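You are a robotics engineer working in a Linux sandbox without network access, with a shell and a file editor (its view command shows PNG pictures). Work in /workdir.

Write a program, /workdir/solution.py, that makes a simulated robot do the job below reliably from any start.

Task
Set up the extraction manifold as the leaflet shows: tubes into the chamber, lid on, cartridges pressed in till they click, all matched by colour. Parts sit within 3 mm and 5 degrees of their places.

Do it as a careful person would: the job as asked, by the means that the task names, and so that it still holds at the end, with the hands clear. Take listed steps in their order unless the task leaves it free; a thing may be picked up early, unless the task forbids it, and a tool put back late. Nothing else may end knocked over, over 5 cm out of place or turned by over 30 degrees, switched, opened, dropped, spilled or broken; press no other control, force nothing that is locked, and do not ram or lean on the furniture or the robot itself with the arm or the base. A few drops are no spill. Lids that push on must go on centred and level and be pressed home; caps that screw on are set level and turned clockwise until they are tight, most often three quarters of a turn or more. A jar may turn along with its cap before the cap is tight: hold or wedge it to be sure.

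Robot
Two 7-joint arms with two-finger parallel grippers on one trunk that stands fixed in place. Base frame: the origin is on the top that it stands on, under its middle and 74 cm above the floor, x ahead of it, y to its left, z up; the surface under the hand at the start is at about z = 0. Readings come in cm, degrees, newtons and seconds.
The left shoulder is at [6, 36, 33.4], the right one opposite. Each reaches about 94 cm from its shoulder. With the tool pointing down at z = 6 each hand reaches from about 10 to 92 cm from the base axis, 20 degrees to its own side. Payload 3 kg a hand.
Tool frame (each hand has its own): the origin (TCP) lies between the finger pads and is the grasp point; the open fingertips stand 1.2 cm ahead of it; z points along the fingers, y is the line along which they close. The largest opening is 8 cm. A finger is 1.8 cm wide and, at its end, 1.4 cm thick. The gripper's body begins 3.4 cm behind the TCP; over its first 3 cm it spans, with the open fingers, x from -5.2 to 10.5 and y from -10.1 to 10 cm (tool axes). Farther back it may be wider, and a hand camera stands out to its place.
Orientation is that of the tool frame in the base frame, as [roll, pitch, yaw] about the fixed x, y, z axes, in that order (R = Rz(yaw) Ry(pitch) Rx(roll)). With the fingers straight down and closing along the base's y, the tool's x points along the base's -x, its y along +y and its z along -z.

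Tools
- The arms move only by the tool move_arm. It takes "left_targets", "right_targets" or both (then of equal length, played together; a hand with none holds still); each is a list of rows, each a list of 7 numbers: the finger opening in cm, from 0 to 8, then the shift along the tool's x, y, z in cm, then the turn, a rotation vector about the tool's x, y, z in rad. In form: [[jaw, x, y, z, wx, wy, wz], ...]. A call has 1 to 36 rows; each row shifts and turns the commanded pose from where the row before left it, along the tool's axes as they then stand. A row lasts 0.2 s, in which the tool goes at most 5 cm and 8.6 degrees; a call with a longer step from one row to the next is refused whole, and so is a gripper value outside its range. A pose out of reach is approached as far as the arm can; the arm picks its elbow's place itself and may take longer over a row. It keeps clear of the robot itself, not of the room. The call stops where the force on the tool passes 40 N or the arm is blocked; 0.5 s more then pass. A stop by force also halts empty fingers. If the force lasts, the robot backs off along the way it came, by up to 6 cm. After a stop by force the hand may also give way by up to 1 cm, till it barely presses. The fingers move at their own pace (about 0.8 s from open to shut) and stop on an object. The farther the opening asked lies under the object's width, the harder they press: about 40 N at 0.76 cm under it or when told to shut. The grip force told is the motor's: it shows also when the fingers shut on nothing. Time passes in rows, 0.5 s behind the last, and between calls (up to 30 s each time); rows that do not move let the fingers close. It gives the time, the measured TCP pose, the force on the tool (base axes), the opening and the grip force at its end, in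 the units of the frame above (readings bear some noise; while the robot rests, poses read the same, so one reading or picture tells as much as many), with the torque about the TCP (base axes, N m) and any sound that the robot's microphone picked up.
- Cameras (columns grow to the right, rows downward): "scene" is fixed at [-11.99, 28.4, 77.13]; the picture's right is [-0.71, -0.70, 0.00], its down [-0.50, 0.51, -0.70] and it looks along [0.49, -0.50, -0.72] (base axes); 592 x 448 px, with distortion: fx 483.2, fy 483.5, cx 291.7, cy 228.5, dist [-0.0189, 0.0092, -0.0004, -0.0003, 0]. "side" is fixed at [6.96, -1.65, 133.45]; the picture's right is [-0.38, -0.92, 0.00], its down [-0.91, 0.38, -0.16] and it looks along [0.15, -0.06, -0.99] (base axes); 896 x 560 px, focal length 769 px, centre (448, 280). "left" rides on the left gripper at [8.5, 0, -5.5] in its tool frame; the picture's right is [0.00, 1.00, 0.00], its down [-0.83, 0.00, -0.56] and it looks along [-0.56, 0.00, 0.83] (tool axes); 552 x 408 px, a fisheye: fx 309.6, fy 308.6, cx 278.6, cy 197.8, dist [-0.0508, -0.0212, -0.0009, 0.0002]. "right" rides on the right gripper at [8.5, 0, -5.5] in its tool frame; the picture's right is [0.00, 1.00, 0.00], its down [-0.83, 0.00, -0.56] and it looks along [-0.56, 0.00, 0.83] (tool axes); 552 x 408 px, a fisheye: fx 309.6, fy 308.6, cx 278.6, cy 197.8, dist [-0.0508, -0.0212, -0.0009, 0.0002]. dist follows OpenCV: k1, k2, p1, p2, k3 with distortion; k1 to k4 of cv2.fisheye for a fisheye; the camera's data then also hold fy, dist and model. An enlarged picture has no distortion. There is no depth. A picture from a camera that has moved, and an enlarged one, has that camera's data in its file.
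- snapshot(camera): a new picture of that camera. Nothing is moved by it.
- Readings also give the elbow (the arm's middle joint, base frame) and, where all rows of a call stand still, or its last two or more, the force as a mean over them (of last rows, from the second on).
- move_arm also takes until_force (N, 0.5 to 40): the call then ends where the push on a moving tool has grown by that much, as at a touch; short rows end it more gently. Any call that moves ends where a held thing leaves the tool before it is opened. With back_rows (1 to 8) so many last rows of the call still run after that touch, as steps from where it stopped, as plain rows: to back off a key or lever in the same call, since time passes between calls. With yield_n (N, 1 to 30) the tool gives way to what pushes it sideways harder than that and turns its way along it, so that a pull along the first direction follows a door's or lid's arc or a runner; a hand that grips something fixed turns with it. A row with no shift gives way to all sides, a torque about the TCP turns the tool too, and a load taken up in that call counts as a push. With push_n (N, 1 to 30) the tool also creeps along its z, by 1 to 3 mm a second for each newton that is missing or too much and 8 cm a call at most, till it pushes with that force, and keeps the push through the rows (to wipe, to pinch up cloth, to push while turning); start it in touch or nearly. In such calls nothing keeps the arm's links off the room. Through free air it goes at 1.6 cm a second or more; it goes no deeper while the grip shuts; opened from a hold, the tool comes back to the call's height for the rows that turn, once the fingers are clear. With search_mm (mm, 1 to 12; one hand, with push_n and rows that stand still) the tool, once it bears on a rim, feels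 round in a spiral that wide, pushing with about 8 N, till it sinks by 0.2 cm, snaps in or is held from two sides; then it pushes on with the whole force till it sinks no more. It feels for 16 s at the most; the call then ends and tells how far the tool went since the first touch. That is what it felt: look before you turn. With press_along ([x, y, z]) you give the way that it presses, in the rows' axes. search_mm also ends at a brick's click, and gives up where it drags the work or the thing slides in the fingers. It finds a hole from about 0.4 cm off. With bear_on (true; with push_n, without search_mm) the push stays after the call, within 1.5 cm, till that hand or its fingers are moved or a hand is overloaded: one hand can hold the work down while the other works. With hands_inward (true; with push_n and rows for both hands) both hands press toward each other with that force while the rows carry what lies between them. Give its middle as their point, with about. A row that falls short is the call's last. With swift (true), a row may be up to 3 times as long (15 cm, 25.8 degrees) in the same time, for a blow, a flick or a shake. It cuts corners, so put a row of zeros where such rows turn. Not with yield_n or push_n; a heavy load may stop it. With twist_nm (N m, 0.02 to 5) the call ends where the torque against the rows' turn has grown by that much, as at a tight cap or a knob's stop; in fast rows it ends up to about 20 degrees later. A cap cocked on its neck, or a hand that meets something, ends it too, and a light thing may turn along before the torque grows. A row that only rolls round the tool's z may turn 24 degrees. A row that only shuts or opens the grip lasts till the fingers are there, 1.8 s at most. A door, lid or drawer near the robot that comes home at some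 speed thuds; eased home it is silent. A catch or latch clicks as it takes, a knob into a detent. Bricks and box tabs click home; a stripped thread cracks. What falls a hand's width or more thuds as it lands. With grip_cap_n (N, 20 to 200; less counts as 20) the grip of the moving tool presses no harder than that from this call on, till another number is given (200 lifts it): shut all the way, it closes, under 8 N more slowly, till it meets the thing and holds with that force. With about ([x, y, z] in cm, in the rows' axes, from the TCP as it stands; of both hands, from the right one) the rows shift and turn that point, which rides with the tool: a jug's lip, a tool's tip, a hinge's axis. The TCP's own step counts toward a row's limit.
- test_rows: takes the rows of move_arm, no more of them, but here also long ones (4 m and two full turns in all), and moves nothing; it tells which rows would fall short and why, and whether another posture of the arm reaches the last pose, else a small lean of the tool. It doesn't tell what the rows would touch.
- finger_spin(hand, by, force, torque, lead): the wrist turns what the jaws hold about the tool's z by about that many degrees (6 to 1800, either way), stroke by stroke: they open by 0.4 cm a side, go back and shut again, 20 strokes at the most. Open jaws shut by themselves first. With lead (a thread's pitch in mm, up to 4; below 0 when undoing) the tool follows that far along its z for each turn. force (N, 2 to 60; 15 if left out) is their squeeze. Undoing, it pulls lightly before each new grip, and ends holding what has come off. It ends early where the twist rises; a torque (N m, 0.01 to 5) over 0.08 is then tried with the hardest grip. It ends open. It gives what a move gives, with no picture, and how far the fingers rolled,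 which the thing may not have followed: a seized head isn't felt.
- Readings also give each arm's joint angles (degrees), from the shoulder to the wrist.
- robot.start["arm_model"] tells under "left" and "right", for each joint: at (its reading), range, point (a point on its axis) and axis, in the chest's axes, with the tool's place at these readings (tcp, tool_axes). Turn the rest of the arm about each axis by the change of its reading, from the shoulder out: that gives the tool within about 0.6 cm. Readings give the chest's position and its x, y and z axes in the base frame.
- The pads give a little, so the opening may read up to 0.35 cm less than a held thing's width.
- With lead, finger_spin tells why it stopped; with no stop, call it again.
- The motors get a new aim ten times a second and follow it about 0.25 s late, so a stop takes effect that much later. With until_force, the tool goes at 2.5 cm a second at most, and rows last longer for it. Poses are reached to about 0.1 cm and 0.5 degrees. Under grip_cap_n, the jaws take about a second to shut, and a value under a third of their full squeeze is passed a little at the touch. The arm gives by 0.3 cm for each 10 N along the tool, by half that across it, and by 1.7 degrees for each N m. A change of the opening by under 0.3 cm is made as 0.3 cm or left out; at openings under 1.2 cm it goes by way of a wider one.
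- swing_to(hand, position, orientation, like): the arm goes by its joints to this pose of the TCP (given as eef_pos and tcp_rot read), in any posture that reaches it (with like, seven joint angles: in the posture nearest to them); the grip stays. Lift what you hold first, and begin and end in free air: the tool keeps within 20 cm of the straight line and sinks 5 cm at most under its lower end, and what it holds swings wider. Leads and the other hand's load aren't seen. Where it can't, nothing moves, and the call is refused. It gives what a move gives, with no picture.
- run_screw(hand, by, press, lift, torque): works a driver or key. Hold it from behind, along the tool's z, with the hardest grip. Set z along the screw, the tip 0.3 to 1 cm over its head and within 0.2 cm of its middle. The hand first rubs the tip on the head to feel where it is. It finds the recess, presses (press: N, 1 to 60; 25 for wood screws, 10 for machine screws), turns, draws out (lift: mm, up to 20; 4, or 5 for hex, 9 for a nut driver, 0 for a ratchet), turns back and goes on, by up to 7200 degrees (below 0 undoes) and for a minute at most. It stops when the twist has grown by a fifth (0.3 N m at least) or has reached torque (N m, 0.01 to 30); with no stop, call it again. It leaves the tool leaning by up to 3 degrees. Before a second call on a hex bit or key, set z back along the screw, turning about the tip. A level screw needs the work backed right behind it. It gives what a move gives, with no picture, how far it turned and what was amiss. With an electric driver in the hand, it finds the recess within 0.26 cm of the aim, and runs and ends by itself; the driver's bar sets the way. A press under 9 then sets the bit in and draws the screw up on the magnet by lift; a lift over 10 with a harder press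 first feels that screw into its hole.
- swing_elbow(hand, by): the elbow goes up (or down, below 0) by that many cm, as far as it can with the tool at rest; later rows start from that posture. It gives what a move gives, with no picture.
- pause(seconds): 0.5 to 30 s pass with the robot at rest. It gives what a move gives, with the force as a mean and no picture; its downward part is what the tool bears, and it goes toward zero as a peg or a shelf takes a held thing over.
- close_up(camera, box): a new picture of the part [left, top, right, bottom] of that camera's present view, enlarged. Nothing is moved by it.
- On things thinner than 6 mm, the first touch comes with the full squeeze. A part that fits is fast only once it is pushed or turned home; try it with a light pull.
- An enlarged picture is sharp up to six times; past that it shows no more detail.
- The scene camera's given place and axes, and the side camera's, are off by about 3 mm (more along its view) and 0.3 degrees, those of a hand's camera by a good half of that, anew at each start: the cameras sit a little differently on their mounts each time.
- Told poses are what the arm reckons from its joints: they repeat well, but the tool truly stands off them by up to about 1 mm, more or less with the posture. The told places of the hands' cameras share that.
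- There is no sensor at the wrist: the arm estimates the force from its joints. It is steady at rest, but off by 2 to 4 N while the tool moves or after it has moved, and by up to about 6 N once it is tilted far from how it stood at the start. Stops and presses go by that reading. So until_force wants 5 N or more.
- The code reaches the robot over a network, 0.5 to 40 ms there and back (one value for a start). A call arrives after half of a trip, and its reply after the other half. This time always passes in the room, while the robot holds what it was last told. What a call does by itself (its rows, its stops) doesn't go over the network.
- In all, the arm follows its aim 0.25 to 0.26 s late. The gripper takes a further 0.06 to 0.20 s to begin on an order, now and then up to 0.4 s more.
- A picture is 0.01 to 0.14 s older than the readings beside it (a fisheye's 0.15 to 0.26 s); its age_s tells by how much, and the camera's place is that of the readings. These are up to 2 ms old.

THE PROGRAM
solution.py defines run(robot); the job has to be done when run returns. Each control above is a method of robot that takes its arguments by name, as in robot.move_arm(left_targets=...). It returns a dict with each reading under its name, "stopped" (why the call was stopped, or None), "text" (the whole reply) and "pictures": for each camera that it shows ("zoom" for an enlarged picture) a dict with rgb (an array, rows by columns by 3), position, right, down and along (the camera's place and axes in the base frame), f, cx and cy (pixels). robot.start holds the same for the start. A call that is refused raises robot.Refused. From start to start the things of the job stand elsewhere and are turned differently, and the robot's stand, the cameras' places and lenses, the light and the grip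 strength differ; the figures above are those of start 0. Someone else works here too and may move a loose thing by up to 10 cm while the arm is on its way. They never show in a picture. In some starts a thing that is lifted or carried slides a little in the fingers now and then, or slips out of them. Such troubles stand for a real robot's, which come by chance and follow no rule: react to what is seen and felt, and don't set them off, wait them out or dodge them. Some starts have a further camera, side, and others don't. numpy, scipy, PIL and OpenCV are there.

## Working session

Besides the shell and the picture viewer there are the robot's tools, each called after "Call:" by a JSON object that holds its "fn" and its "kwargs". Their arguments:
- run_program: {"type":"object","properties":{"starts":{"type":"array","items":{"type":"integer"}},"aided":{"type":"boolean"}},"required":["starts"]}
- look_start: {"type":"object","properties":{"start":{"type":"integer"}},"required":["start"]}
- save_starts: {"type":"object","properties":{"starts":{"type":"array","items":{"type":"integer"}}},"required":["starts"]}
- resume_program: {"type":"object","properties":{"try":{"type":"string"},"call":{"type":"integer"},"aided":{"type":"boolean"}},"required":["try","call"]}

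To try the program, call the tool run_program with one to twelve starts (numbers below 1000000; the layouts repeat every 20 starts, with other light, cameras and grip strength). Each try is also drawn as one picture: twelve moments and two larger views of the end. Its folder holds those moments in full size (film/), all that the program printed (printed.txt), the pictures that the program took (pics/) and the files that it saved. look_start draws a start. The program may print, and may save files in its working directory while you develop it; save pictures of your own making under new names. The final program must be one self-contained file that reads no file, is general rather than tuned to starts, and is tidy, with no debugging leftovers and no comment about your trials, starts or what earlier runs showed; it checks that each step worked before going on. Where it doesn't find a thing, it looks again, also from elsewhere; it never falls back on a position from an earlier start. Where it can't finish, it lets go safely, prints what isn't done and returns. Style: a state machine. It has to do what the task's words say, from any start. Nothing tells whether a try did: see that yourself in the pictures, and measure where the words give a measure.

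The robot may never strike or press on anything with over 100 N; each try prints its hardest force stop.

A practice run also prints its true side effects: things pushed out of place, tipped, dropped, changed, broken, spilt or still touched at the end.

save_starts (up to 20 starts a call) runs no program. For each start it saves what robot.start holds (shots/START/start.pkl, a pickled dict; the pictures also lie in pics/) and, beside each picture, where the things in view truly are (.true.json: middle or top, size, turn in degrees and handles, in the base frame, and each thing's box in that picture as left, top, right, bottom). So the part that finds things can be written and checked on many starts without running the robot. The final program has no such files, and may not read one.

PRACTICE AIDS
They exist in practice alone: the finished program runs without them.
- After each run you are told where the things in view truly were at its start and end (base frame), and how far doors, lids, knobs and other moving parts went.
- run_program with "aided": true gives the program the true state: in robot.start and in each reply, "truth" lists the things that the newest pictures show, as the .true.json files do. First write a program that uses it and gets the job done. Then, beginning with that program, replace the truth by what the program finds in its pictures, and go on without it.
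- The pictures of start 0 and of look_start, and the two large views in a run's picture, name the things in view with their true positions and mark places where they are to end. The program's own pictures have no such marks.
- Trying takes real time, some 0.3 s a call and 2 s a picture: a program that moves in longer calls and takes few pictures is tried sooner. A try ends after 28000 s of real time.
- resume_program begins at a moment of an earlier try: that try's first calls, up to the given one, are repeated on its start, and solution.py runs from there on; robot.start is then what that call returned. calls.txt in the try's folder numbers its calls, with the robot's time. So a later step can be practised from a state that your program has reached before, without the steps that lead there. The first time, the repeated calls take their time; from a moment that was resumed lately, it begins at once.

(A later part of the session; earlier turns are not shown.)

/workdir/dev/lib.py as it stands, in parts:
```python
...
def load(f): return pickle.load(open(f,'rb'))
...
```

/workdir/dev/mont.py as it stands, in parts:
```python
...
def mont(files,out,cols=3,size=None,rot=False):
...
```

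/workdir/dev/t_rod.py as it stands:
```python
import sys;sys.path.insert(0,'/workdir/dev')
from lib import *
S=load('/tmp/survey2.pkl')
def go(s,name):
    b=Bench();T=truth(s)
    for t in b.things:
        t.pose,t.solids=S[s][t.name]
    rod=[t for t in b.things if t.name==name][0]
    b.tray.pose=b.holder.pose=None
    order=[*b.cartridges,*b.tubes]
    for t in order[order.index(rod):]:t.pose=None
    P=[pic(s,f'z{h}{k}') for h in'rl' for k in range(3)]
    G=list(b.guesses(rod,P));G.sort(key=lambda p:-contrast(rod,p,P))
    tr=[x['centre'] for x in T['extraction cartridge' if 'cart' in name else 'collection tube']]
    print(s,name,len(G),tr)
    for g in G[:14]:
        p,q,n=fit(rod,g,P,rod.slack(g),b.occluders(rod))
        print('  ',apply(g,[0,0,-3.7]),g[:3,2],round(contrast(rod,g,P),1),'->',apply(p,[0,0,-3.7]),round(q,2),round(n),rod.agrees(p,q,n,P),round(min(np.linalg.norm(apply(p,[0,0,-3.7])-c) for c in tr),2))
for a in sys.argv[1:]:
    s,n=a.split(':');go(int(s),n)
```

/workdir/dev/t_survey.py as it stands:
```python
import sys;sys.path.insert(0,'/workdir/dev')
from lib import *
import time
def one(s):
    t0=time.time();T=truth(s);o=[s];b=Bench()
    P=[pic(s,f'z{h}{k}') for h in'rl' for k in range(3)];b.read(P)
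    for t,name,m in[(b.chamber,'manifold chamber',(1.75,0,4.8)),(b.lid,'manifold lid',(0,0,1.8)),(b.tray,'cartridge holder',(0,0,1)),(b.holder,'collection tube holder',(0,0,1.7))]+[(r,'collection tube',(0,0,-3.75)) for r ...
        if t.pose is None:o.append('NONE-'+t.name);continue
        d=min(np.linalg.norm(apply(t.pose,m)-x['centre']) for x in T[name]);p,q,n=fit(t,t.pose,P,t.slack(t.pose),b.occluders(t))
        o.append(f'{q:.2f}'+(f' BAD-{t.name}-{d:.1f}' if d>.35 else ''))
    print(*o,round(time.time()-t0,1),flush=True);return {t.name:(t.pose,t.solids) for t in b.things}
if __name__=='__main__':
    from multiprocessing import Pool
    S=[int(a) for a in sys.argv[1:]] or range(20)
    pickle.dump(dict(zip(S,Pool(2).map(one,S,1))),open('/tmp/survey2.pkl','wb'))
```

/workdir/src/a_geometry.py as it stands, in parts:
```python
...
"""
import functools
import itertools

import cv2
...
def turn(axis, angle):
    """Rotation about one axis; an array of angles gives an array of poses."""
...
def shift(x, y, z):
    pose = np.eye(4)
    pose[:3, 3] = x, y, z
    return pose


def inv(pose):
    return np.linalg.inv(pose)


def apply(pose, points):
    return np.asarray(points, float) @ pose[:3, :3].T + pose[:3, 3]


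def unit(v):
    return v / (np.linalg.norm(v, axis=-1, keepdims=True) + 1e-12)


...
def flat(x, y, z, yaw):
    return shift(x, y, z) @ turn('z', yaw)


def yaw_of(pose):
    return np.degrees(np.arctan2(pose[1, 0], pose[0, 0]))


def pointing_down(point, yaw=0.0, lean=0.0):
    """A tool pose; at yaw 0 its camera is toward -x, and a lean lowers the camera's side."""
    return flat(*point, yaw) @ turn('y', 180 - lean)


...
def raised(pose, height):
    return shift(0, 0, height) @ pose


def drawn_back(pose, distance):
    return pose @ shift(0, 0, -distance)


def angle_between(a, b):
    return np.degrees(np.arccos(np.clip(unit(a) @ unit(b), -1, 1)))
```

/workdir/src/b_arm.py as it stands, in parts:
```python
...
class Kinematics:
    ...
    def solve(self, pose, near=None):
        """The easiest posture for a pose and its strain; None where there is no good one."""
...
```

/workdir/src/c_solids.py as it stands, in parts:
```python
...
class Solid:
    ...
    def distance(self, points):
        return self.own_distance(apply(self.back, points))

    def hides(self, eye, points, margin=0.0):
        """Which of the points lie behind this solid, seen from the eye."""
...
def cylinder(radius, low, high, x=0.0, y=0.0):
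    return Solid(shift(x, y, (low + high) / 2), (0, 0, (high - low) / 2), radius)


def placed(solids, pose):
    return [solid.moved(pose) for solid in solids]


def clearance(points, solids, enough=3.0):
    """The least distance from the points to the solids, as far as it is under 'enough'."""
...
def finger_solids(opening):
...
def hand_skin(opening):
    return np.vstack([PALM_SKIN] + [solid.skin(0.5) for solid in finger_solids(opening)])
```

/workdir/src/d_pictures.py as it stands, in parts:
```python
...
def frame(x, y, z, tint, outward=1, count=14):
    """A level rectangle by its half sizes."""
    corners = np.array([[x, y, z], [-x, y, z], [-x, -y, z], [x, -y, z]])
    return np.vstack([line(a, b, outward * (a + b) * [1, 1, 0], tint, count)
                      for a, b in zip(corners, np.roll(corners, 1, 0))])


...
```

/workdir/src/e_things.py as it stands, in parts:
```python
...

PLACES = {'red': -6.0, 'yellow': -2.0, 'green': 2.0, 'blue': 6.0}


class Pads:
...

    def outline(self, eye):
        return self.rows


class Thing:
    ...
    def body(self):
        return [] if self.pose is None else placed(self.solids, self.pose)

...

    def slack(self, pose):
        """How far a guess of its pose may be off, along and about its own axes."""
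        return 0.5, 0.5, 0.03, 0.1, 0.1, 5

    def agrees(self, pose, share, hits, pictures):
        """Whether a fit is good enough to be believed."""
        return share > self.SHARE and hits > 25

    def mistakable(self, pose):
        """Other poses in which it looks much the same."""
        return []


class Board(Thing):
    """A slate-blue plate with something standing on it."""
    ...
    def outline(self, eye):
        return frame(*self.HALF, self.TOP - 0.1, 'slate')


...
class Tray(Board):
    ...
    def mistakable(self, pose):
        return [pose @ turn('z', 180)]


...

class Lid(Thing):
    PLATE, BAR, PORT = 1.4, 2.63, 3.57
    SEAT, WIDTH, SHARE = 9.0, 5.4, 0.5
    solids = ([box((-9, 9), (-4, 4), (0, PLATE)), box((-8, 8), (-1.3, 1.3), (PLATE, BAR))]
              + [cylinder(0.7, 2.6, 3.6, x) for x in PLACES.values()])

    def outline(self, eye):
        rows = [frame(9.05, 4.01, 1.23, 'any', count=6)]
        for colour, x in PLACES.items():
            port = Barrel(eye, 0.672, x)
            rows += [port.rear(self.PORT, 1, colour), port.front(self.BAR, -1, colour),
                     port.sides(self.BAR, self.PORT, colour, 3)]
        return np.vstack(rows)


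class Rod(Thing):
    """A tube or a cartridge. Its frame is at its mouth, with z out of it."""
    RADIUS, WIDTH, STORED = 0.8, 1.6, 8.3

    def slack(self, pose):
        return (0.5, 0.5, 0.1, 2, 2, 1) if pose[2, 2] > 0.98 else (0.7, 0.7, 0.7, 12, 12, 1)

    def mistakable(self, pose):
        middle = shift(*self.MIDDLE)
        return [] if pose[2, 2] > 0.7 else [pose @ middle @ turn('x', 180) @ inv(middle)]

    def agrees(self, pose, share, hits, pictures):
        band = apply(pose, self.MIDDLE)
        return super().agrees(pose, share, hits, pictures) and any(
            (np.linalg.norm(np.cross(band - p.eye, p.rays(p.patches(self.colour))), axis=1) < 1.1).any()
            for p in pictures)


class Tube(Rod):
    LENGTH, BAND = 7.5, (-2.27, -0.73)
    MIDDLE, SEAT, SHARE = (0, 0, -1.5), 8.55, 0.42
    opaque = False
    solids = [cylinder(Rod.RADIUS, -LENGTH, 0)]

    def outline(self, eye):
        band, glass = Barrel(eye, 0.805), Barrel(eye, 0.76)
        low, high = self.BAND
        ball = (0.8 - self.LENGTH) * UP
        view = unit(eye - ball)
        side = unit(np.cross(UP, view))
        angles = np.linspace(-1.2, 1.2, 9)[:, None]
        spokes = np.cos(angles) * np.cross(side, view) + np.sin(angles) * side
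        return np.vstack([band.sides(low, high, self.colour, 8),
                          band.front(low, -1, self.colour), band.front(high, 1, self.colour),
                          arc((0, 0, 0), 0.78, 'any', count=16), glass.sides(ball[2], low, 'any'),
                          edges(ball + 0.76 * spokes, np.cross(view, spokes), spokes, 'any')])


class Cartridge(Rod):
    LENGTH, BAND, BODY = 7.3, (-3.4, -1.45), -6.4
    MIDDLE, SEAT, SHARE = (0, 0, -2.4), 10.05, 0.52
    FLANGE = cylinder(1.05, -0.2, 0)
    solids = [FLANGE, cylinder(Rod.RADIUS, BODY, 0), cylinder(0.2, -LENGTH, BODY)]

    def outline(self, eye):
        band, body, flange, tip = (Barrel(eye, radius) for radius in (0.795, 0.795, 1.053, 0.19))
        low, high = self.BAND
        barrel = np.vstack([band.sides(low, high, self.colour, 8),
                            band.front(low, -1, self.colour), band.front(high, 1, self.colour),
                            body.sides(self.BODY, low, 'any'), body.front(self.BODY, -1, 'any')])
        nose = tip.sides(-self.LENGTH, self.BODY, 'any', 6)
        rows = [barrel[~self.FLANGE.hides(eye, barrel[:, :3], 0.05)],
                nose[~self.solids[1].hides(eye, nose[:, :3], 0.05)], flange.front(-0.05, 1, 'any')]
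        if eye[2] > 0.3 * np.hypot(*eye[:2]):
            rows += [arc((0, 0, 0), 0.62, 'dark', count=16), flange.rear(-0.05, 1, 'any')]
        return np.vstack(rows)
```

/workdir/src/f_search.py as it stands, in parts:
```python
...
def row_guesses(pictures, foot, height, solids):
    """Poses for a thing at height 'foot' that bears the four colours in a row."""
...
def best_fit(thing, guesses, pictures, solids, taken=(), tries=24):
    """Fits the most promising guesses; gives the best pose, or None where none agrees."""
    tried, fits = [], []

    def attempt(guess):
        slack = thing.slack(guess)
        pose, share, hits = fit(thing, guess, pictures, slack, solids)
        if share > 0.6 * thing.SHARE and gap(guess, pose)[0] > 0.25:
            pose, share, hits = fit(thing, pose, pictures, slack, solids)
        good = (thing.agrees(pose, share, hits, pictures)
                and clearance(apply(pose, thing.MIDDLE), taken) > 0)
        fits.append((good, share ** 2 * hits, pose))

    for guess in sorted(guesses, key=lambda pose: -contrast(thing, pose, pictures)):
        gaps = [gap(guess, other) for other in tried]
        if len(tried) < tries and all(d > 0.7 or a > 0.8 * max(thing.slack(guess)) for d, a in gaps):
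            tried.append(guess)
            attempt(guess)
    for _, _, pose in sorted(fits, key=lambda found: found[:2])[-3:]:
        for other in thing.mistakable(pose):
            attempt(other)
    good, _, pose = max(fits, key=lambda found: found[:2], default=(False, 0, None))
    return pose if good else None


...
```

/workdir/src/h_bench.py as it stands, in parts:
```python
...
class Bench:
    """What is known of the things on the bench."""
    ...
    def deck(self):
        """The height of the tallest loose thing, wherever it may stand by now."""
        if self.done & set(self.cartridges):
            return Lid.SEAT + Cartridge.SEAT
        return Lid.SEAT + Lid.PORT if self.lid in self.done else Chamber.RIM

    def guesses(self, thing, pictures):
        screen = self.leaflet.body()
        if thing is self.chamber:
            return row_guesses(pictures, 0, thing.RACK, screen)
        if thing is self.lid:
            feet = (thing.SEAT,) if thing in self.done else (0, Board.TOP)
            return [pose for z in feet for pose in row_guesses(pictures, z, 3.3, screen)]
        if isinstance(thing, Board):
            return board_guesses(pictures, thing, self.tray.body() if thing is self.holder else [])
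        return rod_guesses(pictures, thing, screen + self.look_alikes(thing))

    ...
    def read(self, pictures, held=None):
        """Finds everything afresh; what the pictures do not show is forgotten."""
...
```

View /tmp/m.png

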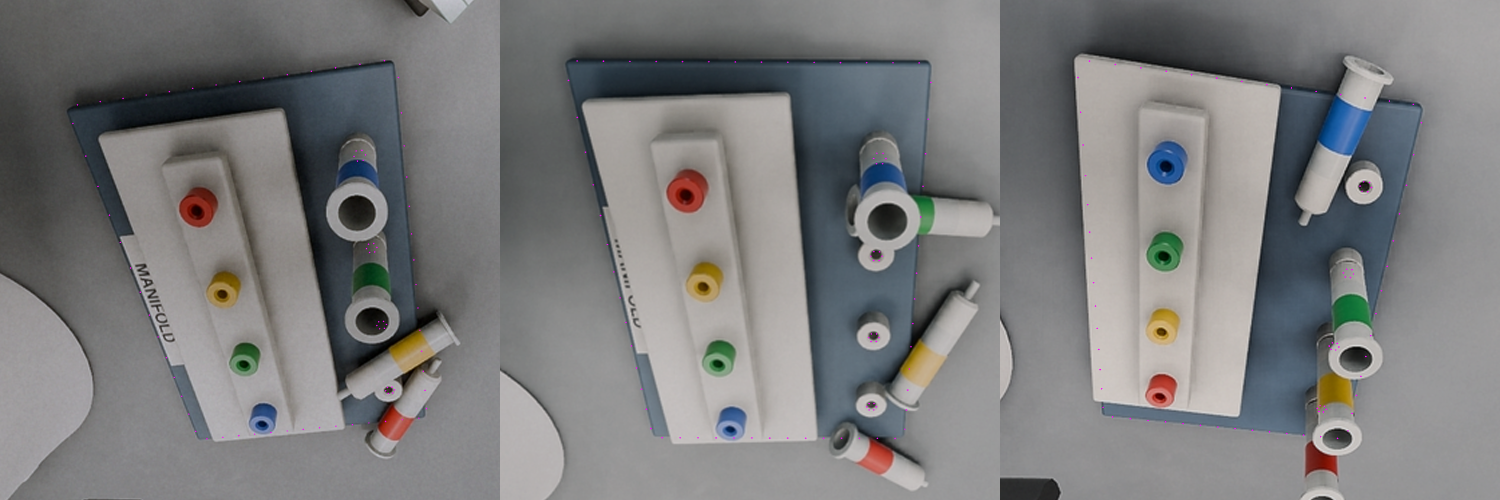

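```bash
cd /workdir; export OMP_NUM_THREADS=1 OPENBLAS_NUM_THREADS=1; df -h /workdir | tail -1; python3 - <<'E'
p='src/a_geometry.py';s=open(p).read()
s=s.replace("import functools\nimport itertools\n","import collections\nimport enum\nimport functools\nimport itertools\n")
s=s.replace('''def angle_between(a, b):
    return np.degrees(np.arccos(np.clip(unit(a) @ unit(b), -1, 1)))
''','''def tilt_between(a, b):
    """The angle between the z axes of two poses."""
    return np.degrees(np.arccos(np.clip(a[:3, 2] @ b[:3, 2], -1, 1)))
''')
open(p,'w').write(s)

p='src/e_things.py';s=open(p).read()
old=s[s.index("    def slack(self, pose):\n        \"\"\"How far"):s.index("    def agrees(self, pose, share, hits, pictures):\n        \"\"\"Whether")]
s=s.replace(old,'''    def settle(self, pose):
        """A guess of its pose set onto its support, and how far that may be off."""
        return flat(*pose[:2, 3], 0, yaw_of(pose)), RESTS

''')
s=s.replace('''PLACES = {'red': -6.0, 'yellow': -2.0, 'green': 2.0, 'blue': 6.0}
''','''PLACES = {'red': -6.0, 'yellow': -2.0, 'green': 2.0, 'blue': 6.0}
RESTS, LOOSE = (0.5, 0.5, 0.06, 0.2, 0.2, 5), (0.7, 0.7, 0.7, 12, 12, 5)
''')
old=s[s.index("class Lid(Thing)"):s.index("    def outline(self, eye):\n        rows = [frame(9.05")]
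s=s.replace(old,'''class Lid(Thing):
    """Its frame is under its lip. It is taken by its two middle ports."""
    PLATE, BAR, PORT = 1.4, 2.63, 3.57
    SEAT, SHARE = 9.0, 0.5
    WIDTH, OPEN_TO_TAKE, OPEN_TO_LEAVE, SPINS = 5.4, 6.6, 6.4, (0,)
    PLAY = 0.06, 0.25, 0.25, 4, 1, 3
    solids = ([box((-9, 9), (-4, 4), (0, PLATE)), box((-8, 8), (-1.3, 1.3), (PLATE, BAR))]
              + [cylinder(0.7, 2.6, 3.6, x) for x in PLACES.values()])

    def settle(self, pose):
        for support in (0, Board.TOP, self.SEAT):
            if abs(pose[2, 3] - support) < 0.25 and tilt_between(pose, np.eye(4)) < 2:
                return flat(*pose[:2, 3], support, yaw_of(pose)), RESTS
        return pose, LOOSE

    def top_grips(self, lean):
        tips = 1.2 * np.cos(np.radians(lean)) + 0.9 * abs(np.sin(np.radians(lean)))
        return [pointing_down((0, 0, self.BAR + 0.14 + tips), yaw, lean) for yaw in (90, -90)]

    def centred(self, held):
        """Its pose in the tool's frame once the pads have shut on it."""
        return shift(0, -held[1, 3], 0) @ held

''')
old=s[s.index("    RADIUS, WIDTH, STORED"):s.index("    def mistakable(self, pose):\n        middle")]
s=s.replace(old,'''    RADIUS, STORED = 0.8, 8.3
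    WIDTH, OPEN_TO_TAKE, SPINS = 1.6, 3.2, range(0, 360, 15)
    PLAY = 0.3, 0.04, 0.25, 0.6, 3, 1

    def settle(self, pose):
        return pose, (0.5, 0.5, 0.1, 2, 2, 1) if pose[2, 2] > 0.98 else (*LOOSE[:5], 1)

    def top_grips(self, lean):
        return [pointing_down((0, 0, -self.GRIP), 0, lean)]

    def centred(self, held):
        """Its pose in the tool's frame once the pads have shut on it."""
        x, _, z = held[:3, 2]
        return shift(held[0, 3], 0, held[2, 3]) @ turn('y', np.degrees(np.arctan2(x, z)))

''')
s=s.replace("    MIDDLE, SEAT, SHARE = (0, 0, -1.5), 8.55, 0.42\n","    MIDDLE, SEAT, SHARE = (0, 0, -1.5), 8.55, 0.42\n    GRIP, OPEN_TO_LEAVE = 0.4, 2.2\n")
s=s.replace("    MIDDLE, SEAT, SHARE = (0, 0, -2.4), 10.05, 0.52\n","    MIDDLE, SEAT, SHARE = (0, 0, -2.4), 10.05, 0.52\n    GRIP, OPEN_TO_LEAVE = 1.4, 2.8\n")
open(p,'w').write(s)

p='src/f_search.py';s=open(p).read()
s=s.replace("        slack = thing.slack(guess)\n","        guess, slack = thing.settle(guess)\n")
s=s.replace("all(d > 0.7 or a > 0.8 * max(thing.slack(guess)) for d, a in gaps)","all(d > 0.6 or a > 4 for d, a in gaps)")
open(p,'w').write(s)

p='src/h_bench.py';s=open(p).read()
s=s.replace('''            return row_guesses(pictures, 0, thing.RACK, screen)
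        if thing is self.lid:
            feet = (thing.SEAT,) if thing in self.done else (0, Board.TOP)
            return [pose for z in feet for pose in row_guesses(pictures, z, 3.3, screen)]
''','''            heights = thing.RACK, Tube.SEAT + Tube.MIDDLE[2]
            return [pose for z in heights for pose in row_guesses(pictures, 0, z, screen)]
        if thing is self.lid:
            levels = [(z, 3.3) for z in (0, Board.TOP, 2.0, thing.SEAT, thing.SEAT + 0.6)]
            if thing in self.done:
                levels = [(thing.SEAT, 3.3), (thing.SEAT, Cartridge.SEAT + Cartridge.MIDDLE[2])]
            return [pose for level in levels for pose in row_guesses(pictures, *level, screen)]
''')
open(p,'w').write(s)
E
sed -i 's/t.slack(t.pose)/t.settle(t.pose)[1]/' dev/t_survey.py; sed -i 's/rod.slack(g)/rod.settle(g)[1]/' dev/t_rod.py
cat > src/i_plans.py <<'E'


# --------------------------------------------------------------------------- planning

LEANS = (0, 10, -10, 20, -20, 30, -30, -40)
RUN_UP, HEADROOM, STAND_OFF = 2.5, 2.0, 6.0

Pick = collections.namedtuple('Pick', 'arm part grip opening')
Meeting = collections.namedtuple('Meeting', 'giving taking')


def cheapest(options, surcharge):
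    """The cheapest of the (cost, option) pairs, once the options' surcharges are added."""
    best = np.inf, None
    for cost, option in sorted(options, key=lambda pair: pair[0]):
        if cost >= best[0]:
            break
        cost += surcharge(option)
        if cost < best[0]:
            best = cost, option
    return best


def crowding(points, solids):
    """A cost that grows as the points come near to the solids."""
    room = clearance(np.vstack(points), solids, 1.0)
    return 0.6 / room - 0.6 if room > 0.05 else np.inf


def leaning(lean):
    return (lean / 16) ** 2


def from_the_top(grip):
    return grip[2, 2] < -0.7


class Planner:
    """Chooses which hand takes a part and how, and how it is handed over and put in."""

    def __init__(self, bench, arms):
        self.bench, self.arms = bench, arms

    def other(self, arm):
        return self.arms[1 - self.arms.index(arm)]

    def aloft(self, pose, skin):
        """The pose raised so far that the skin passes over all loose things."""
        lowest = apply(pose, skin)[:, 2].min()
        return raised(pose, max(0.0, self.bench.deck() + HEADROOM - lowest))

    def strain(self, arm, *poses):
        worst = 0.0
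        for pose in poses:
            if worst < np.inf:
                worst = max(worst, arm.kinematics.solve(pose)[1])
        return worst

    def taking_strain(self, arm, part, grip):
        tool = part.pose @ grip
        return self.strain(arm, tool, raised(tool, self.bench.deck() + HEADROOM + 7 - tool[2, 3]))

    def taking_room(self, pick):
        tool = pick.part.pose @ pick.grip
        start = drawn_back(tool, RUN_UP)
        way_in = [tool, drawn_back(tool, RUN_UP / 2), *(raised(start, z) for z in (0, 3, 7))]
        points = [apply(pose, hand_skin(pick.opening)) for pose in way_in]
        points += [apply(raised(tool, z), hand_skin(pick.part.WIDTH)) for z in (0, 1.5, 4)]
        return crowding(points, self.bench.obstacles(pick.part))

    def placing(self, arm, part, held):
        """The cost of putting a held part in, and the best spin of it about its own axis."""
        seat = self.bench.seat(part)
        obstacles, occluders = self.bench.obstacles(part), self.bench.occluders(part)
        lift = self.bench.deck() + HEADROOM - apply(seat, part.skin)[:, 2].min()
        watched = apply(seat, [(x, y, z) for x in (-1, 1) for y in (-1, 1) for z in (-6, -4)])

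        def tool(spin):
            return seat @ turn('z', spin) @ inv(held)

        def surcharge(spin):
            skin = hand_skin(part.OPEN_TO_LEAVE)
            cost = crowding([apply(raised(tool(spin), z), skin) for z in (0, 1, 3)], obstacles)
            if isinstance(part, Cartridge):
                eye = (raised(tool(spin), 1.5) @ arm.mount)[:3, 3]
                cost += 3 * np.any([s.hides(eye, watched) for s in occluders], axis=0).mean()
            return cost

        return cheapest([(self.strain(arm, tool(spin), raised(tool(spin), lift)), spin)
                         for spin in part.SPINS], surcharge)

    def direct(self, arm, part):
        """The best way for one hand to take a part from the top and put it in."""
        best = np.inf, None
        for lean in LEANS:
            for grip in part.top_grips(lean) if leaning(lean) < best[0] else ():
                cost = leaning(lean) + self.placing(arm, part, inv(grip))[0]
                if cost < best[0]:
                    grips = [turn('z', spin) @ grip for spin in part.SPINS]
                    options = [(cost + self.taking_strain(arm, part, spun),
                                Pick(arm, part, spun, part.OPEN_TO_TAKE)) for spun in grips]
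                    best = cheapest([best, cheapest(options, self.taking_room)], lambda _: 0)
        return best

    def receiving(self, arm, part):
        """The cost and the grip with which a hand best takes a rod over and puts it in."""
        options = [(leaning(lean), grip) for lean in LEANS for grip in part.top_grips(lean)]
        return cheapest(options, lambda grip: self.placing(arm, part, inv(grip))[0])

    def meeting(self, giver, rod, held, grip):
        """The cost and the two tool poses at which a rod is best handed over."""
        taker = self.other(giver)
        solids = placed(PALM + finger_solids(rod.OPEN_TO_TAKE), inv(held))
        spins = []
        for spin in range(0, 360, 30):
            spun = turn('z', spin) @ grip
            cost = crowding([apply(drawn_back(spun, d), hand_skin(rod.OPEN_TO_TAKE))
                             for d in (0, STAND_OFF / 2)], solids)
            if cost < np.inf:
                spins.append((cost, held @ spun))
        height = self.bench.deck() + HEADROOM + 7
        side = np.sign(held[0, 2])
        options = []
        for x, y, yaw, slant in itertools.product((27, 35), (-9, 0, 9), (-30, 0, 30), (30, 45, 60)):
            giving = pointing_down((x, y, height), yaw + 90 * side * giver.side, -side * slant)
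            options.append((self.strain(giver, giving, drawn_back(giving, STAND_OFF)), giving))
        best = np.inf, None
        for cost, giving in sorted(options, key=lambda pair: pair[0])[:12]:
            more, taking = cheapest(
                [(cost + extra, giving @ offset) for extra, offset in spins],
                lambda pose: self.strain(taker, pose, drawn_back(pose, STAND_OFF)))
            if more < best[0] and self.in_the_open(giving) and self.in_the_open(taking):
                best = more, Meeting(giving, taking)
        return best

    def in_the_open(self, tool):
        points = [apply(drawn_back(tool, d), PALM_SKIN) for d in (0, STAND_OFF)]
        return clearance(np.vstack(points), self.bench.obstacles()) > HEADROOM

    def by_hand_over(self, giver, rod):
        """The best way for a hand to take a lying rod by its side, for the other to put in."""
        base, top_grip = self.receiving(self.other(giver), rod)
        if base == np.inf:
            return base, None
        up = rod.pose[2, :3]
        above = np.degrees(np.arctan2(-up[1], -up[0]))

        def side_grip(spin, depth, tilt, back):
            return turn('z', spin) @ drawn_back(pointing_down((0, 0, -depth), 0, tilt), back)

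        @functools.cache
        def meeting_cost(depth, tilt):
            return self.meeting(giver, rod, inv(side_grip(0, depth, tilt, 0.6)), top_grip)[0]

        options = []
        for roll, tilt in itertools.product((0, 12, -12, 24, -24, 36, -36), (75, 90, 105)):
            for spin, tilt in ((above + roll, tilt), (above + roll + 180, -tilt)):
                strain = self.taking_strain(giver, rod, side_grip(spin, 4.6, tilt, 0.6))
                for depth, back, opening in itertools.product(
                        (3.8, 4.4, 5.0, 5.6), (0.4, 0.6, 0.8), (2.8, 2.3)):
                    cost = (base + strain + (roll / 20) ** 2 + ((abs(tilt) - 90) / 20) ** 2
                            + (depth - 4.6) ** 2 / 2 + 12 * (back - 0.4) ** 2 + 2 * (2.8 - opening))
                    pick = Pick(giver, rod, side_grip(spin, depth, tilt, back), opening)
                    options.append((cost, (pick, depth, tilt)))

        def surcharge(option):
            cost = self.taking_room(option[0])
            return cost + meeting_cost(*option[1:]) if cost < np.inf else cost

        cost, option = cheapest(options, surcharge)
        return cost, option and option[0]

    def pick(self, part):
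        """The cost of the best way to fetch a part, and that way."""
        way = self.direct if part.pose[2, 2] > 0.8 else self.by_hand_over
        return cheapest([way(arm, part) for arm in self.arms], lambda _: 0)
E
cat > dev/t_plan.py <<'E'
import sys;sys.path.insert(0,'/workdir/dev')
from lib import *
import time
class R:
    def __init__(s,n): s.start=load(f'/workdir/shots/{n}/start.pkl')
S=load('/tmp/survey2.pkl')
def desc(pick):
    if pick is None:return 'NONE'
    g=pick.grip;return f"{pick.arm.hand[0]}{np.degrees(np.arctan2(-g[2,0],-g[2,2])):.0f}"+('' if from_the_top(g) else f"/o{pick.opening}/r{tilt_between(pick.part.pose@g,turn('x',180)):.0f}")
def one(s):
    t0=time.time();b=Bench();r=R(s);rd=dict(r.start);arms=[Arm(r,h,rd) for h in('right','left')];P=Planner(b,arms)
    for t in b.things: t.pose=S[s][t.name][0]
    b.leaflet.solids=S[s]['leaflet'][1];o=[s]
    while b.due():
        due=b.due();st=[p for p in due if p.pose[2,2]>.8]
        res=[(P.pick(p),p) for p in (st[:1] or due)]
        (c,pick),p=min(res,key=lambda x:x[0][0])
        o.append(f'{p.name[0]}{p.name.split()[-1][0].upper()}:{desc(pick)}={c:.1f}')
        p.pose=b.seat(p);b.done.add(p)
    print(*o,round(time.time()-t0),flush=True)
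if __name__=='__main__':
    from multiprocessing import Pool
    Pool(2).map(one,[int(a) for a in sys.argv[1:]] or range(20),1)
E
python3 dev/t_survey.py | grep -c -E "BAD|NONE"; timeout 300 python3 dev/t_plan.py
```

```text
/dev/vda        252G  2.5G   79G   3% /
1
0 bT:r0=1.6 gT:r-10=1.0 yT:l0=0.5 rT:l10=2.6 lL:l-10=0.4 bC:l0=0.0 gC:l0=0.0 yC:l-10=0.4 rC:l-10=0.6 3
1 bT:r0=1.6 gT:r-10=1.7 yT:r0=0.5 rT:r10=2.2 lL:l10=0.5 bC:r10=0.4 gC:l-10=0.5 yC:l0=0.4 rC:l0=0.1 3
2 bT:r0=1.6 gT:r0=0.5 yT:r-10=0.9 rT:r0=1.6 lL:l-10=0.4 gC:l0=0.0 yC:l0=0.0 bC:l90/o2.8/r7=5.0 rC:NONE=inf 18
3 bT:r0=1.6 gT:r0=0.5 yT:r0=0.5 rT:r0=1.6 lL:l0=0.6 gC:l0=0.4 yC:l0=0.3 rC:l105/o2.8/r19=3.0 bC:NONE=inf 29
4 bT:r0=2.1 gT:r10=1.0 yT:r-10=1.0 rT:r0=2.6 lL:l0=1.1 bC:l0=0.0 gC:l0=0.0 yC:NONE=inf rC:NONE=inf 17
5 bT:r0=1.9 gT:r0=0.6 yT:r0=0.5 rT:r0=1.6 lL:l0=0.1 bC:r0=0.1 gC:l0=0.2 yC:l0=0.0 rC:l75/o2.8/r5=3.8 8
7 bT:r0=1.8 gT:r0=0.5 yT:r0=0.5 rT:r0=1.9 lL:l-10=0.6 bC:l0=0.0 gC:l0=0.0 rC:l0=0.0 yC:l90/o2.8/r3=4.9 9
8 bT:r-10=2.2 gT:r0=0.6 yT:r0=0.5 rT:r0=1.6 lL:l0=0.1 bC:l0=0.1 gC:l0=0.0 yC:l0=0.0 rC:l0=0.0 3
9 bT:r0=1.6 gT:r0=0.5 yT:r0=0.6 rT:r0=1.8 lL:l0=0.7 bC:l0=0.0 yC:l0=0.1 rC:l0=0.0 gC:l90/o2.8/r4=3.8 10
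10 bT:r0=1.6 gT:r0=0.5 yT:r0=0.5 rT:r0=2.0 lL:l0=0.1 bC:l10=0.4 yC:l-10=0.4 rC:l0=0.2 gC:NONE=inf 9
11 bT:l-10=3.3 gT:r-10=2.2 yT:l-10=0.9 rT:r0=1.7 lL:l0=0.3 bC:l0=0.3 gC:l0=0.1 yC:l10=0.6 rC:l20=1.8 4
12 bT:r0=1.7 gT:r0=0.5 yT:r0=0.6 rT:r-10=2.3 lL:l0=0.1 bC:l0=0.0 gC:l0=0.0 yC:l0=0.0 rC:l90/o2.8/r3=3.8 10
6 bT:r0=1.6 gT:r0=0.5 yT:r0=0.5 rT:r0=1.6 lL:l0=0.0 bC:l0=0.0 rC:l75/o2.8/r3=3.5 gC:l75/o2.8/r2=3.8 yC:NONE=inf 48
13 bT:r0=1.6 gT:r0=0.6 yT:r0=0.5 rT:r0=1.6 lL:l0=0.2 bC:l0=0.0 gC:l0=0.0 yC:l0=0.0 rC:l0=0.0 4
14 bT:r0=1.6 gT:r0=0.5 yT:r0=0.5 rT:r0=1.6 lL:l0=0.1 bC:l0=0.0 gC:l0=0.0 yC:l0=0.0 rC:l0=0.1 4
16 bT:r0=2.1 gT:r0=0.8 yT:r0=0.5 rT:r0=1.6 lL:l0=0.9 gC:l0=0.0 yC:l0=0.1 rC:l10=0.4 bC:NONE=inf 8
17 bT:r0=1.6 gT:r0=0.5 yT:r0=0.6 rT:r10=2.3 lL:l0=0.1 bC:l0=0.1 gC:l-10=0.4 yC:l0=0.0 rC:r90/o2.8/r18=2.5 8
15 bT:r0=1.6 gT:r0=0.8 yT:r0=0.5 rT:r0=1.6 lL:l0=2.5 bC:l0=0.4 gC:l10=0.6 rC:l75/o2.8/r4=5.3 yC:l90/o2.3/r24=9.3 26
19 bT:r0=1.6 gT:r0=0.5 yT:r0=0.5 rT:r-10=2.2 lL:l-10=0.5 gC:l0=0.1 yC:l-10=0.4 rC:l90/o2.8/r4=1.9 bC:NONE=inf 32
18 bT:r0=1.6 gT:r0=0.5 yT:r0=0.6 rT:r-10=2.3 lL:l0=0.1 yC:l0=0.0 rC:r75/o2.3/r13=9.7 bC:NONE=inf gC:r-105/o2.8/r19=3.2 55
```

```bash
cd /workdir; export OMP_NUM_THREADS=1 OPENBLAS_NUM_THREADS=1; cat > dev/t_lying.py <<'E'
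import sys;sys.path.insert(0,'/workdir/dev')
from t_plan import *
def setup(s,name):
    b=Bench();r=R(s);rd=dict(r.start);arms=[Arm(r,h,rd) for h in('right','left')];P=Planner(b,arms)
    for t in b.things: t.pose=S[s][t.name][0]
    b.leaflet.solids=S[s]['leaflet'][1]
    rod=[c for c in b.cartridges if c.name[0]==name][0]
    for p in b.parts:
        if p is not rod and p.pose[2,2]>.8: p.pose=b.seat(p);b.done.add(p)
    return b,arms,P,rod
if __name__=='__main__':
  for a in sys.argv[1:]:
    s=int(a[:-1]);b,arms,P,rod=setup(s,a[-1])
    print(a,apply(rod.pose,[0,0,-4.6]),rod.pose[:3,2],'chamber',b.chamber.pose[:2,3])
    up=rod.pose[2,:3];above=np.degrees(np.arctan2(-up[1],-up[0]))
    for arm in arms:
        base,tg=P.receiving(P.other(arm),rod)
        st=[];rm=[]
        for roll,tilt in itertools.product((0,12,-12,24,-24,36,-36),(75,90,105)):
            for spin,t in((above+roll,tilt),(above+roll+180,-tilt)):
                G=lambda d,k:turn('z',spin)@drawn_back(pointing_down((0,0,-d),0,t),k)
                st.append((P.taking_strain(arm,rod,G(4.6,.6)),roll,t))
                if st[-1][0]<np.inf: rm.append(min((P.taking_room(Pick(arm,rod,G(d,k),o)),roll,t,d,k,o) for d in(3.8,4.4,5,5.6) for k in(.6,.8) for o in(2.3,)))
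        print('  ',arm.hand,'recv',round(base,1),'strain ok',sum(x[0]<np.inf for x in st),min(st),'room',min(rm,default=None),'meet',[round(P.meeting(arm,rod,inv(drawn_back(pointing_down((0,0,-4.6),0,t),.6)),tg)[0],1) for t in(75,90,105,-75,-90,-105)] if tg is not None else None)
E
python3 dev/t_lying.py 2r 3b 4y 4r 10g 6y 16b 19b 18b
```

```text
2r [ 31.942 -33.976   1.533] [ 0.957  0.289 -0.025] chamber [31.187  1.267]
   right recv 0.0 strain ok 33 (np.float64(0.10484896021500209), 36, 75) room (inf, -36, -90, 3.8, 0.6, 2.3) meet [np.float64(0.9), np.float64(0.3), np.float64(0.4), inf, inf, np.float64(0.5)]
   left recv 0.0 strain ok 24 (np.float64(0.0006235092340604248), 0, -90) room (inf, -36, -105, 3.8, 0.6, 2.3) meet [np.float64(0.9), np.float64(0.3), np.float64(0.4), inf, inf, np.float64(0.5)]
3b [28.464 -8.313  0.853] [ 1.    -0.004  0.027] chamber [27.109  5.816]
   right recv 0.4 strain ok 42 (np.float64(0.003141158723255354), -12, -75) room (inf, -36, -105, 3.8, 0.6, 2.3) meet [np.float64(0.9), np.float64(0.3), np.float64(0.4), inf, inf, np.float64(0.5)]
   left recv 0.0 strain ok 42 (np.float64(0.0020382031035082434), 36, -75) room (inf, -36, -105, 3.8, 0.6, 2.3) meet [np.float64(0.9), np.float64(0.3), np.float64(0.4), inf, inf, np.float64(0.5)]
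4y [ 29.989 -35.097   1.836] [ 0.825  0.544 -0.155] chamber [27.741 -8.48 ]
   right recv 0.2 strain ok 34 (np.float64(0.020534613651322264), 36, 75) room (inf, -36, -90, 3.8, 0.6, 2.3) meet [np.float64(0.9), np.float64(0.3), np.float64(0.4), inf, inf, np.float64(0.5)]
   left recv 0.7 strain ok 26 (np.float64(0.0036022392641799805), -24, -90) room (inf, -36, -105, 3.8, 0.6, 2.3) meet [np.float64(0.4), np.float64(0.3), np.float64(0.3), inf, inf, np.float64(0.7)]
4r [ 32.103 -37.023   1.264] [-0.424 -0.904  0.051] chamber [27.741 -8.48 ]
   right recv 0.0 strain ok 30 (np.float64(0.00078130183387474), -36, -105) room (inf, -36, -105, 3.8, 0.6, 2.3) meet [np.float64(0.9), np.float64(0.3), np.float64(0.4), inf, inf, np.float64(0.5)]
   left recv 0.4 strain ok 24 (np.float64(0.006971350826263587), 0, 90) room (inf, -12, -105, 3.8, 0.6, 2.3) meet [np.float64(0.4), np.float64(0.3), np.float64(0.3), inf, np.float64(2.6), np.float64(0.4)]
10g [ 34.951 -29.961   1.581] [ 0.922  0.384 -0.053] chamber [34.182 -6.238]
   right recv 0.0 strain ok 42 (np.float64(0.0670377266984878), 24, 75) room (inf, -36, -105, 3.8, 0.6, 2.3) meet [np.float64(0.9), np.float64(0.3), np.float64(0.4), inf, inf, np.float64(0.5)]
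   left recv 0.0 strain ok 30 (np.float64(0.0013771897029224603), 0, 90) room (inf, -36, -105, 3.8, 0.6, 2.3) meet [np.float64(0.9), np.float64(0.3), np.float64(0.4), inf, inf, np.float64(0.5)]
6y [ 35.016 -27.809   0.794] [-0.508 -0.835  0.213] chamber [31.178 -2.401]
   right recv 0.0 strain ok 40 (np.float64(0.0004763583619051098), -24, -105) room (inf, -36, -105, 3.8, 0.6, 2.3) meet [np.float64(0.9), np.float64(0.3), np.float64(0.4), inf, inf, np.float64(0.5)]
   left recv 0.0 strain ok 38 (np.float64(0.0012015486908367851), 0, 75) room (inf, -36, -105, 3.8, 0.6, 2.3) meet [np.float64(0.9), np.float64(0.3), np.float64(0.4), inf, inf, np.float64(0.5)]
16b [ 30.125 -25.864   1.522] [0.351 0.936 0.037] chamber [25.66 -3.38]
   right recv 0.0 strain ok 28 (np.float64(0.015563199218615622), 36, 75) room (inf, -36, -75, 3.8, 0.6, 2.3) meet [np.float64(0.9), np.float64(0.3), np.float64(0.4), inf, inf, np.float64(0.5)]
   left recv 0.4 strain ok 39 (np.float64(0.00044698887748602264), 0, -90) room (inf, -36, -105, 3.8, 0.6, 2.3) meet [np.float64(0.4), np.float64(0.3), np.float64(0.3), inf, np.float64(2.6), np.float64(0.4)]
19b [32.516 -8.004  1.004] [-0.993 -0.108  0.037] chamber [26.038  5.364]
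   right recv 0.0 strain ok 42 (np.float64(0.0010732741557558264), 12, 105) room (inf, -36, -105, 3.8, 0.6, 2.3) meet [np.float64(0.9), np.float64(0.3), np.float64(0.4), inf, inf, np.float64(0.5)]
   left recv 0.1 strain ok 42 (np.float64(0.0004618729358311319), -36, -105) room (inf, -36, -105, 3.8, 0.6, 2.3) meet [np.float64(0.9), np.float64(0.3), np.float64(0.4), inf, inf, np.float64(0.5)]
18b [ 32.914 -17.199   1.489] [-0.803  0.596  0.018] chamber [26.058 -1.269]
   right recv 0.3 strain ok 36 (np.float64(0.0014729678161780994), 36, -105) room (inf, -36, -90, 3.8, 0.6, 2.3) meet [np.float64(0.9), np.float64(0.3), np.float64(0.4), inf, inf, np.float64(0.5)]
   left recv 0.4 strain ok 42 (np.float64(0.0006027775598169126), 0, 90) room (inf, -36, -105, 3.8, 0.6, 2.3) meet [np.float64(0.4), np.float64(0.3), np.float64(0.3), inf, np.float64(2.6), np.float64(0.4)]
```

```bash
cd /workdir; export OMP_NUM_THREADS=1 OPENBLAS_NUM_THREADS=1; cat > dev/t_top.py <<'E'
import sys;sys.path.insert(0,'/workdir/dev')
from t_lying import *
def top(b,rod,extra=None,k=20,n=400):
    c=apply(rod.pose,[0,0,-3.6]);g=(np.indices((n,n)).transpose(1,2,0)-n/2)/k+c[:2]
    im=np.zeros((n,n,3),np.uint8);sol=b.obstacles(rod)[1:]
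    for z in(.4,1.2,1.8,2.4,4,8):
        P=np.dstack([g,np.full((n,n),z)]);m=np.min([s.distance(P) for s in sol],0)<0;im[m]=int(60+22*z)
        if z<2.5: im[np.min([s.distance(P) for s in rod.body()],0)<0]=(0,0,255)
    return im
ims=[]
for a in sys.argv[1:]:
    s=int(a[:-1]);b,arms,P,rod=setup(s,a[-1]);obs=b.obstacles(rod)
    up=rod.pose[2,:3];above=np.degrees(np.arctan2(-up[1],-up[0]));res=[]
    for roll,t,d,k in itertools.product((0,12,-12,24,-24),(60,75,90,105,120),np.arange(.8,6.2,.4),(.6,.8,.95)):
        tool=rod.pose@turn('z',above+roll)@drawn_back(pointing_down((0,0,-d),0,t),k)
        pts=np.vstack([apply(tool,hand_skin(o)) for o in(2.2,1.6)]);res.append((round(clearance(pts,obs,1),2),roll,t,round(d,1),k))
    res.sort(reverse=True)
    print(a,'best',[tuple(map(float,x)) for x in res[:2]],'deep',[tuple(map(float,x)) for x in res if x[3]>3.3][:3])
    im=top(b,rod);cv2.putText(im,a,(5,20),0,.7,(0,255,0),2);ims.append(im)
mont(ims,'/tmp/m.png',3)
E
python3 dev/t_top.py 2r 3b 4y 4r 10g 6y 16b 19b 18b
```

```text
2r best [(0.76, 0.0, 60.0, 0.8, 0.95), (0.67, 0.0, 75.0, 0.8, 0.95)] deep [(0.29, 0.0, 90.0, 6.0, 0.8), (0.28, 0.0, 90.0, 6.0, 0.95), (0.26, 0.0, 105.0, 6.0, 0.95)]
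3b best [(0.55, 0.0, 90.0, 0.8, 0.95), (0.53, 0.0, 90.0, 0.8, 0.8)] deep [(0.23, 0.0, 60.0, 3.6, 0.95), (0.22, 0.0, 60.0, 4.0, 0.95), (0.21, 0.0, 60.0, 4.4, 0.95)]
4y best [(0.21, -12.0, 105.0, 6.0, 0.95), (0.13, 0.0, 120.0, 6.0, 0.95)] deep [(0.21, -12.0, 105.0, 6.0, 0.95), (0.13, 0.0, 120.0, 6.0, 0.95), (0.11, -12.0, 105.0, 5.6, 0.95)]
4r best [(0.51, -12.0, 75.0, 0.8, 0.95), (0.41, 0.0, 90.0, 0.8, 0.95)] deep [(-0.29, -24.0, 90.0, 4.0, 0.95), (-0.29, -24.0, 90.0, 3.6, 0.95), (-0.31, -12.0, 60.0, 3.6, 0.95)]
10g best [(0.78, 0.0, 75.0, 0.8, 0.95), (0.7, 0.0, 60.0, 1.2, 0.95)] deep [(-0.02, 12.0, 75.0, 3.6, 0.95), (-0.05, 12.0, 60.0, 3.6, 0.95), (-0.1, 12.0, 60.0, 4.0, 0.95)]
6y best [(0.3, -12.0, 105.0, 0.8, 0.95), (0.29, -12.0, 75.0, 0.8, 0.95)] deep [(0.09, -12.0, 75.0, 4.0, 0.95), (0.04, -12.0, 75.0, 4.4, 0.95), (-0.02, 0.0, 75.0, 3.6, 0.95)]
16b best [(0.64, 0.0, 75.0, 0.8, 0.95), (0.6, 0.0, 90.0, 0.8, 0.95)] deep [(-0.14, 0.0, 120.0, 6.0, 0.95), (-0.18, -12.0, 75.0, 3.6, 0.95), (-0.21, -12.0, 75.0, 4.0, 0.95)]
19b best [(-0.27, 0.0, 60.0, 0.8, 0.95), (-0.29, 0.0, 60.0, 1.2, 0.95)] deep [(-0.42, -24.0, 75.0, 4.4, 0.95), (-0.43, -24.0, 75.0, 4.8, 0.95), (-0.47, -24.0, 75.0, 3.6, 0.95)]
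18b best [(0.52, 0.0, 90.0, 2.0, 0.95), (0.5, 0.0, 90.0, 1.6, 0.95)] deep [(0.07, 24.0, 90.0, 5.2, 0.95), (0.03, 24.0, 75.0, 5.6, 0.95), (0.02, 24.0, 105.0, 4.0, 0.95)]
```

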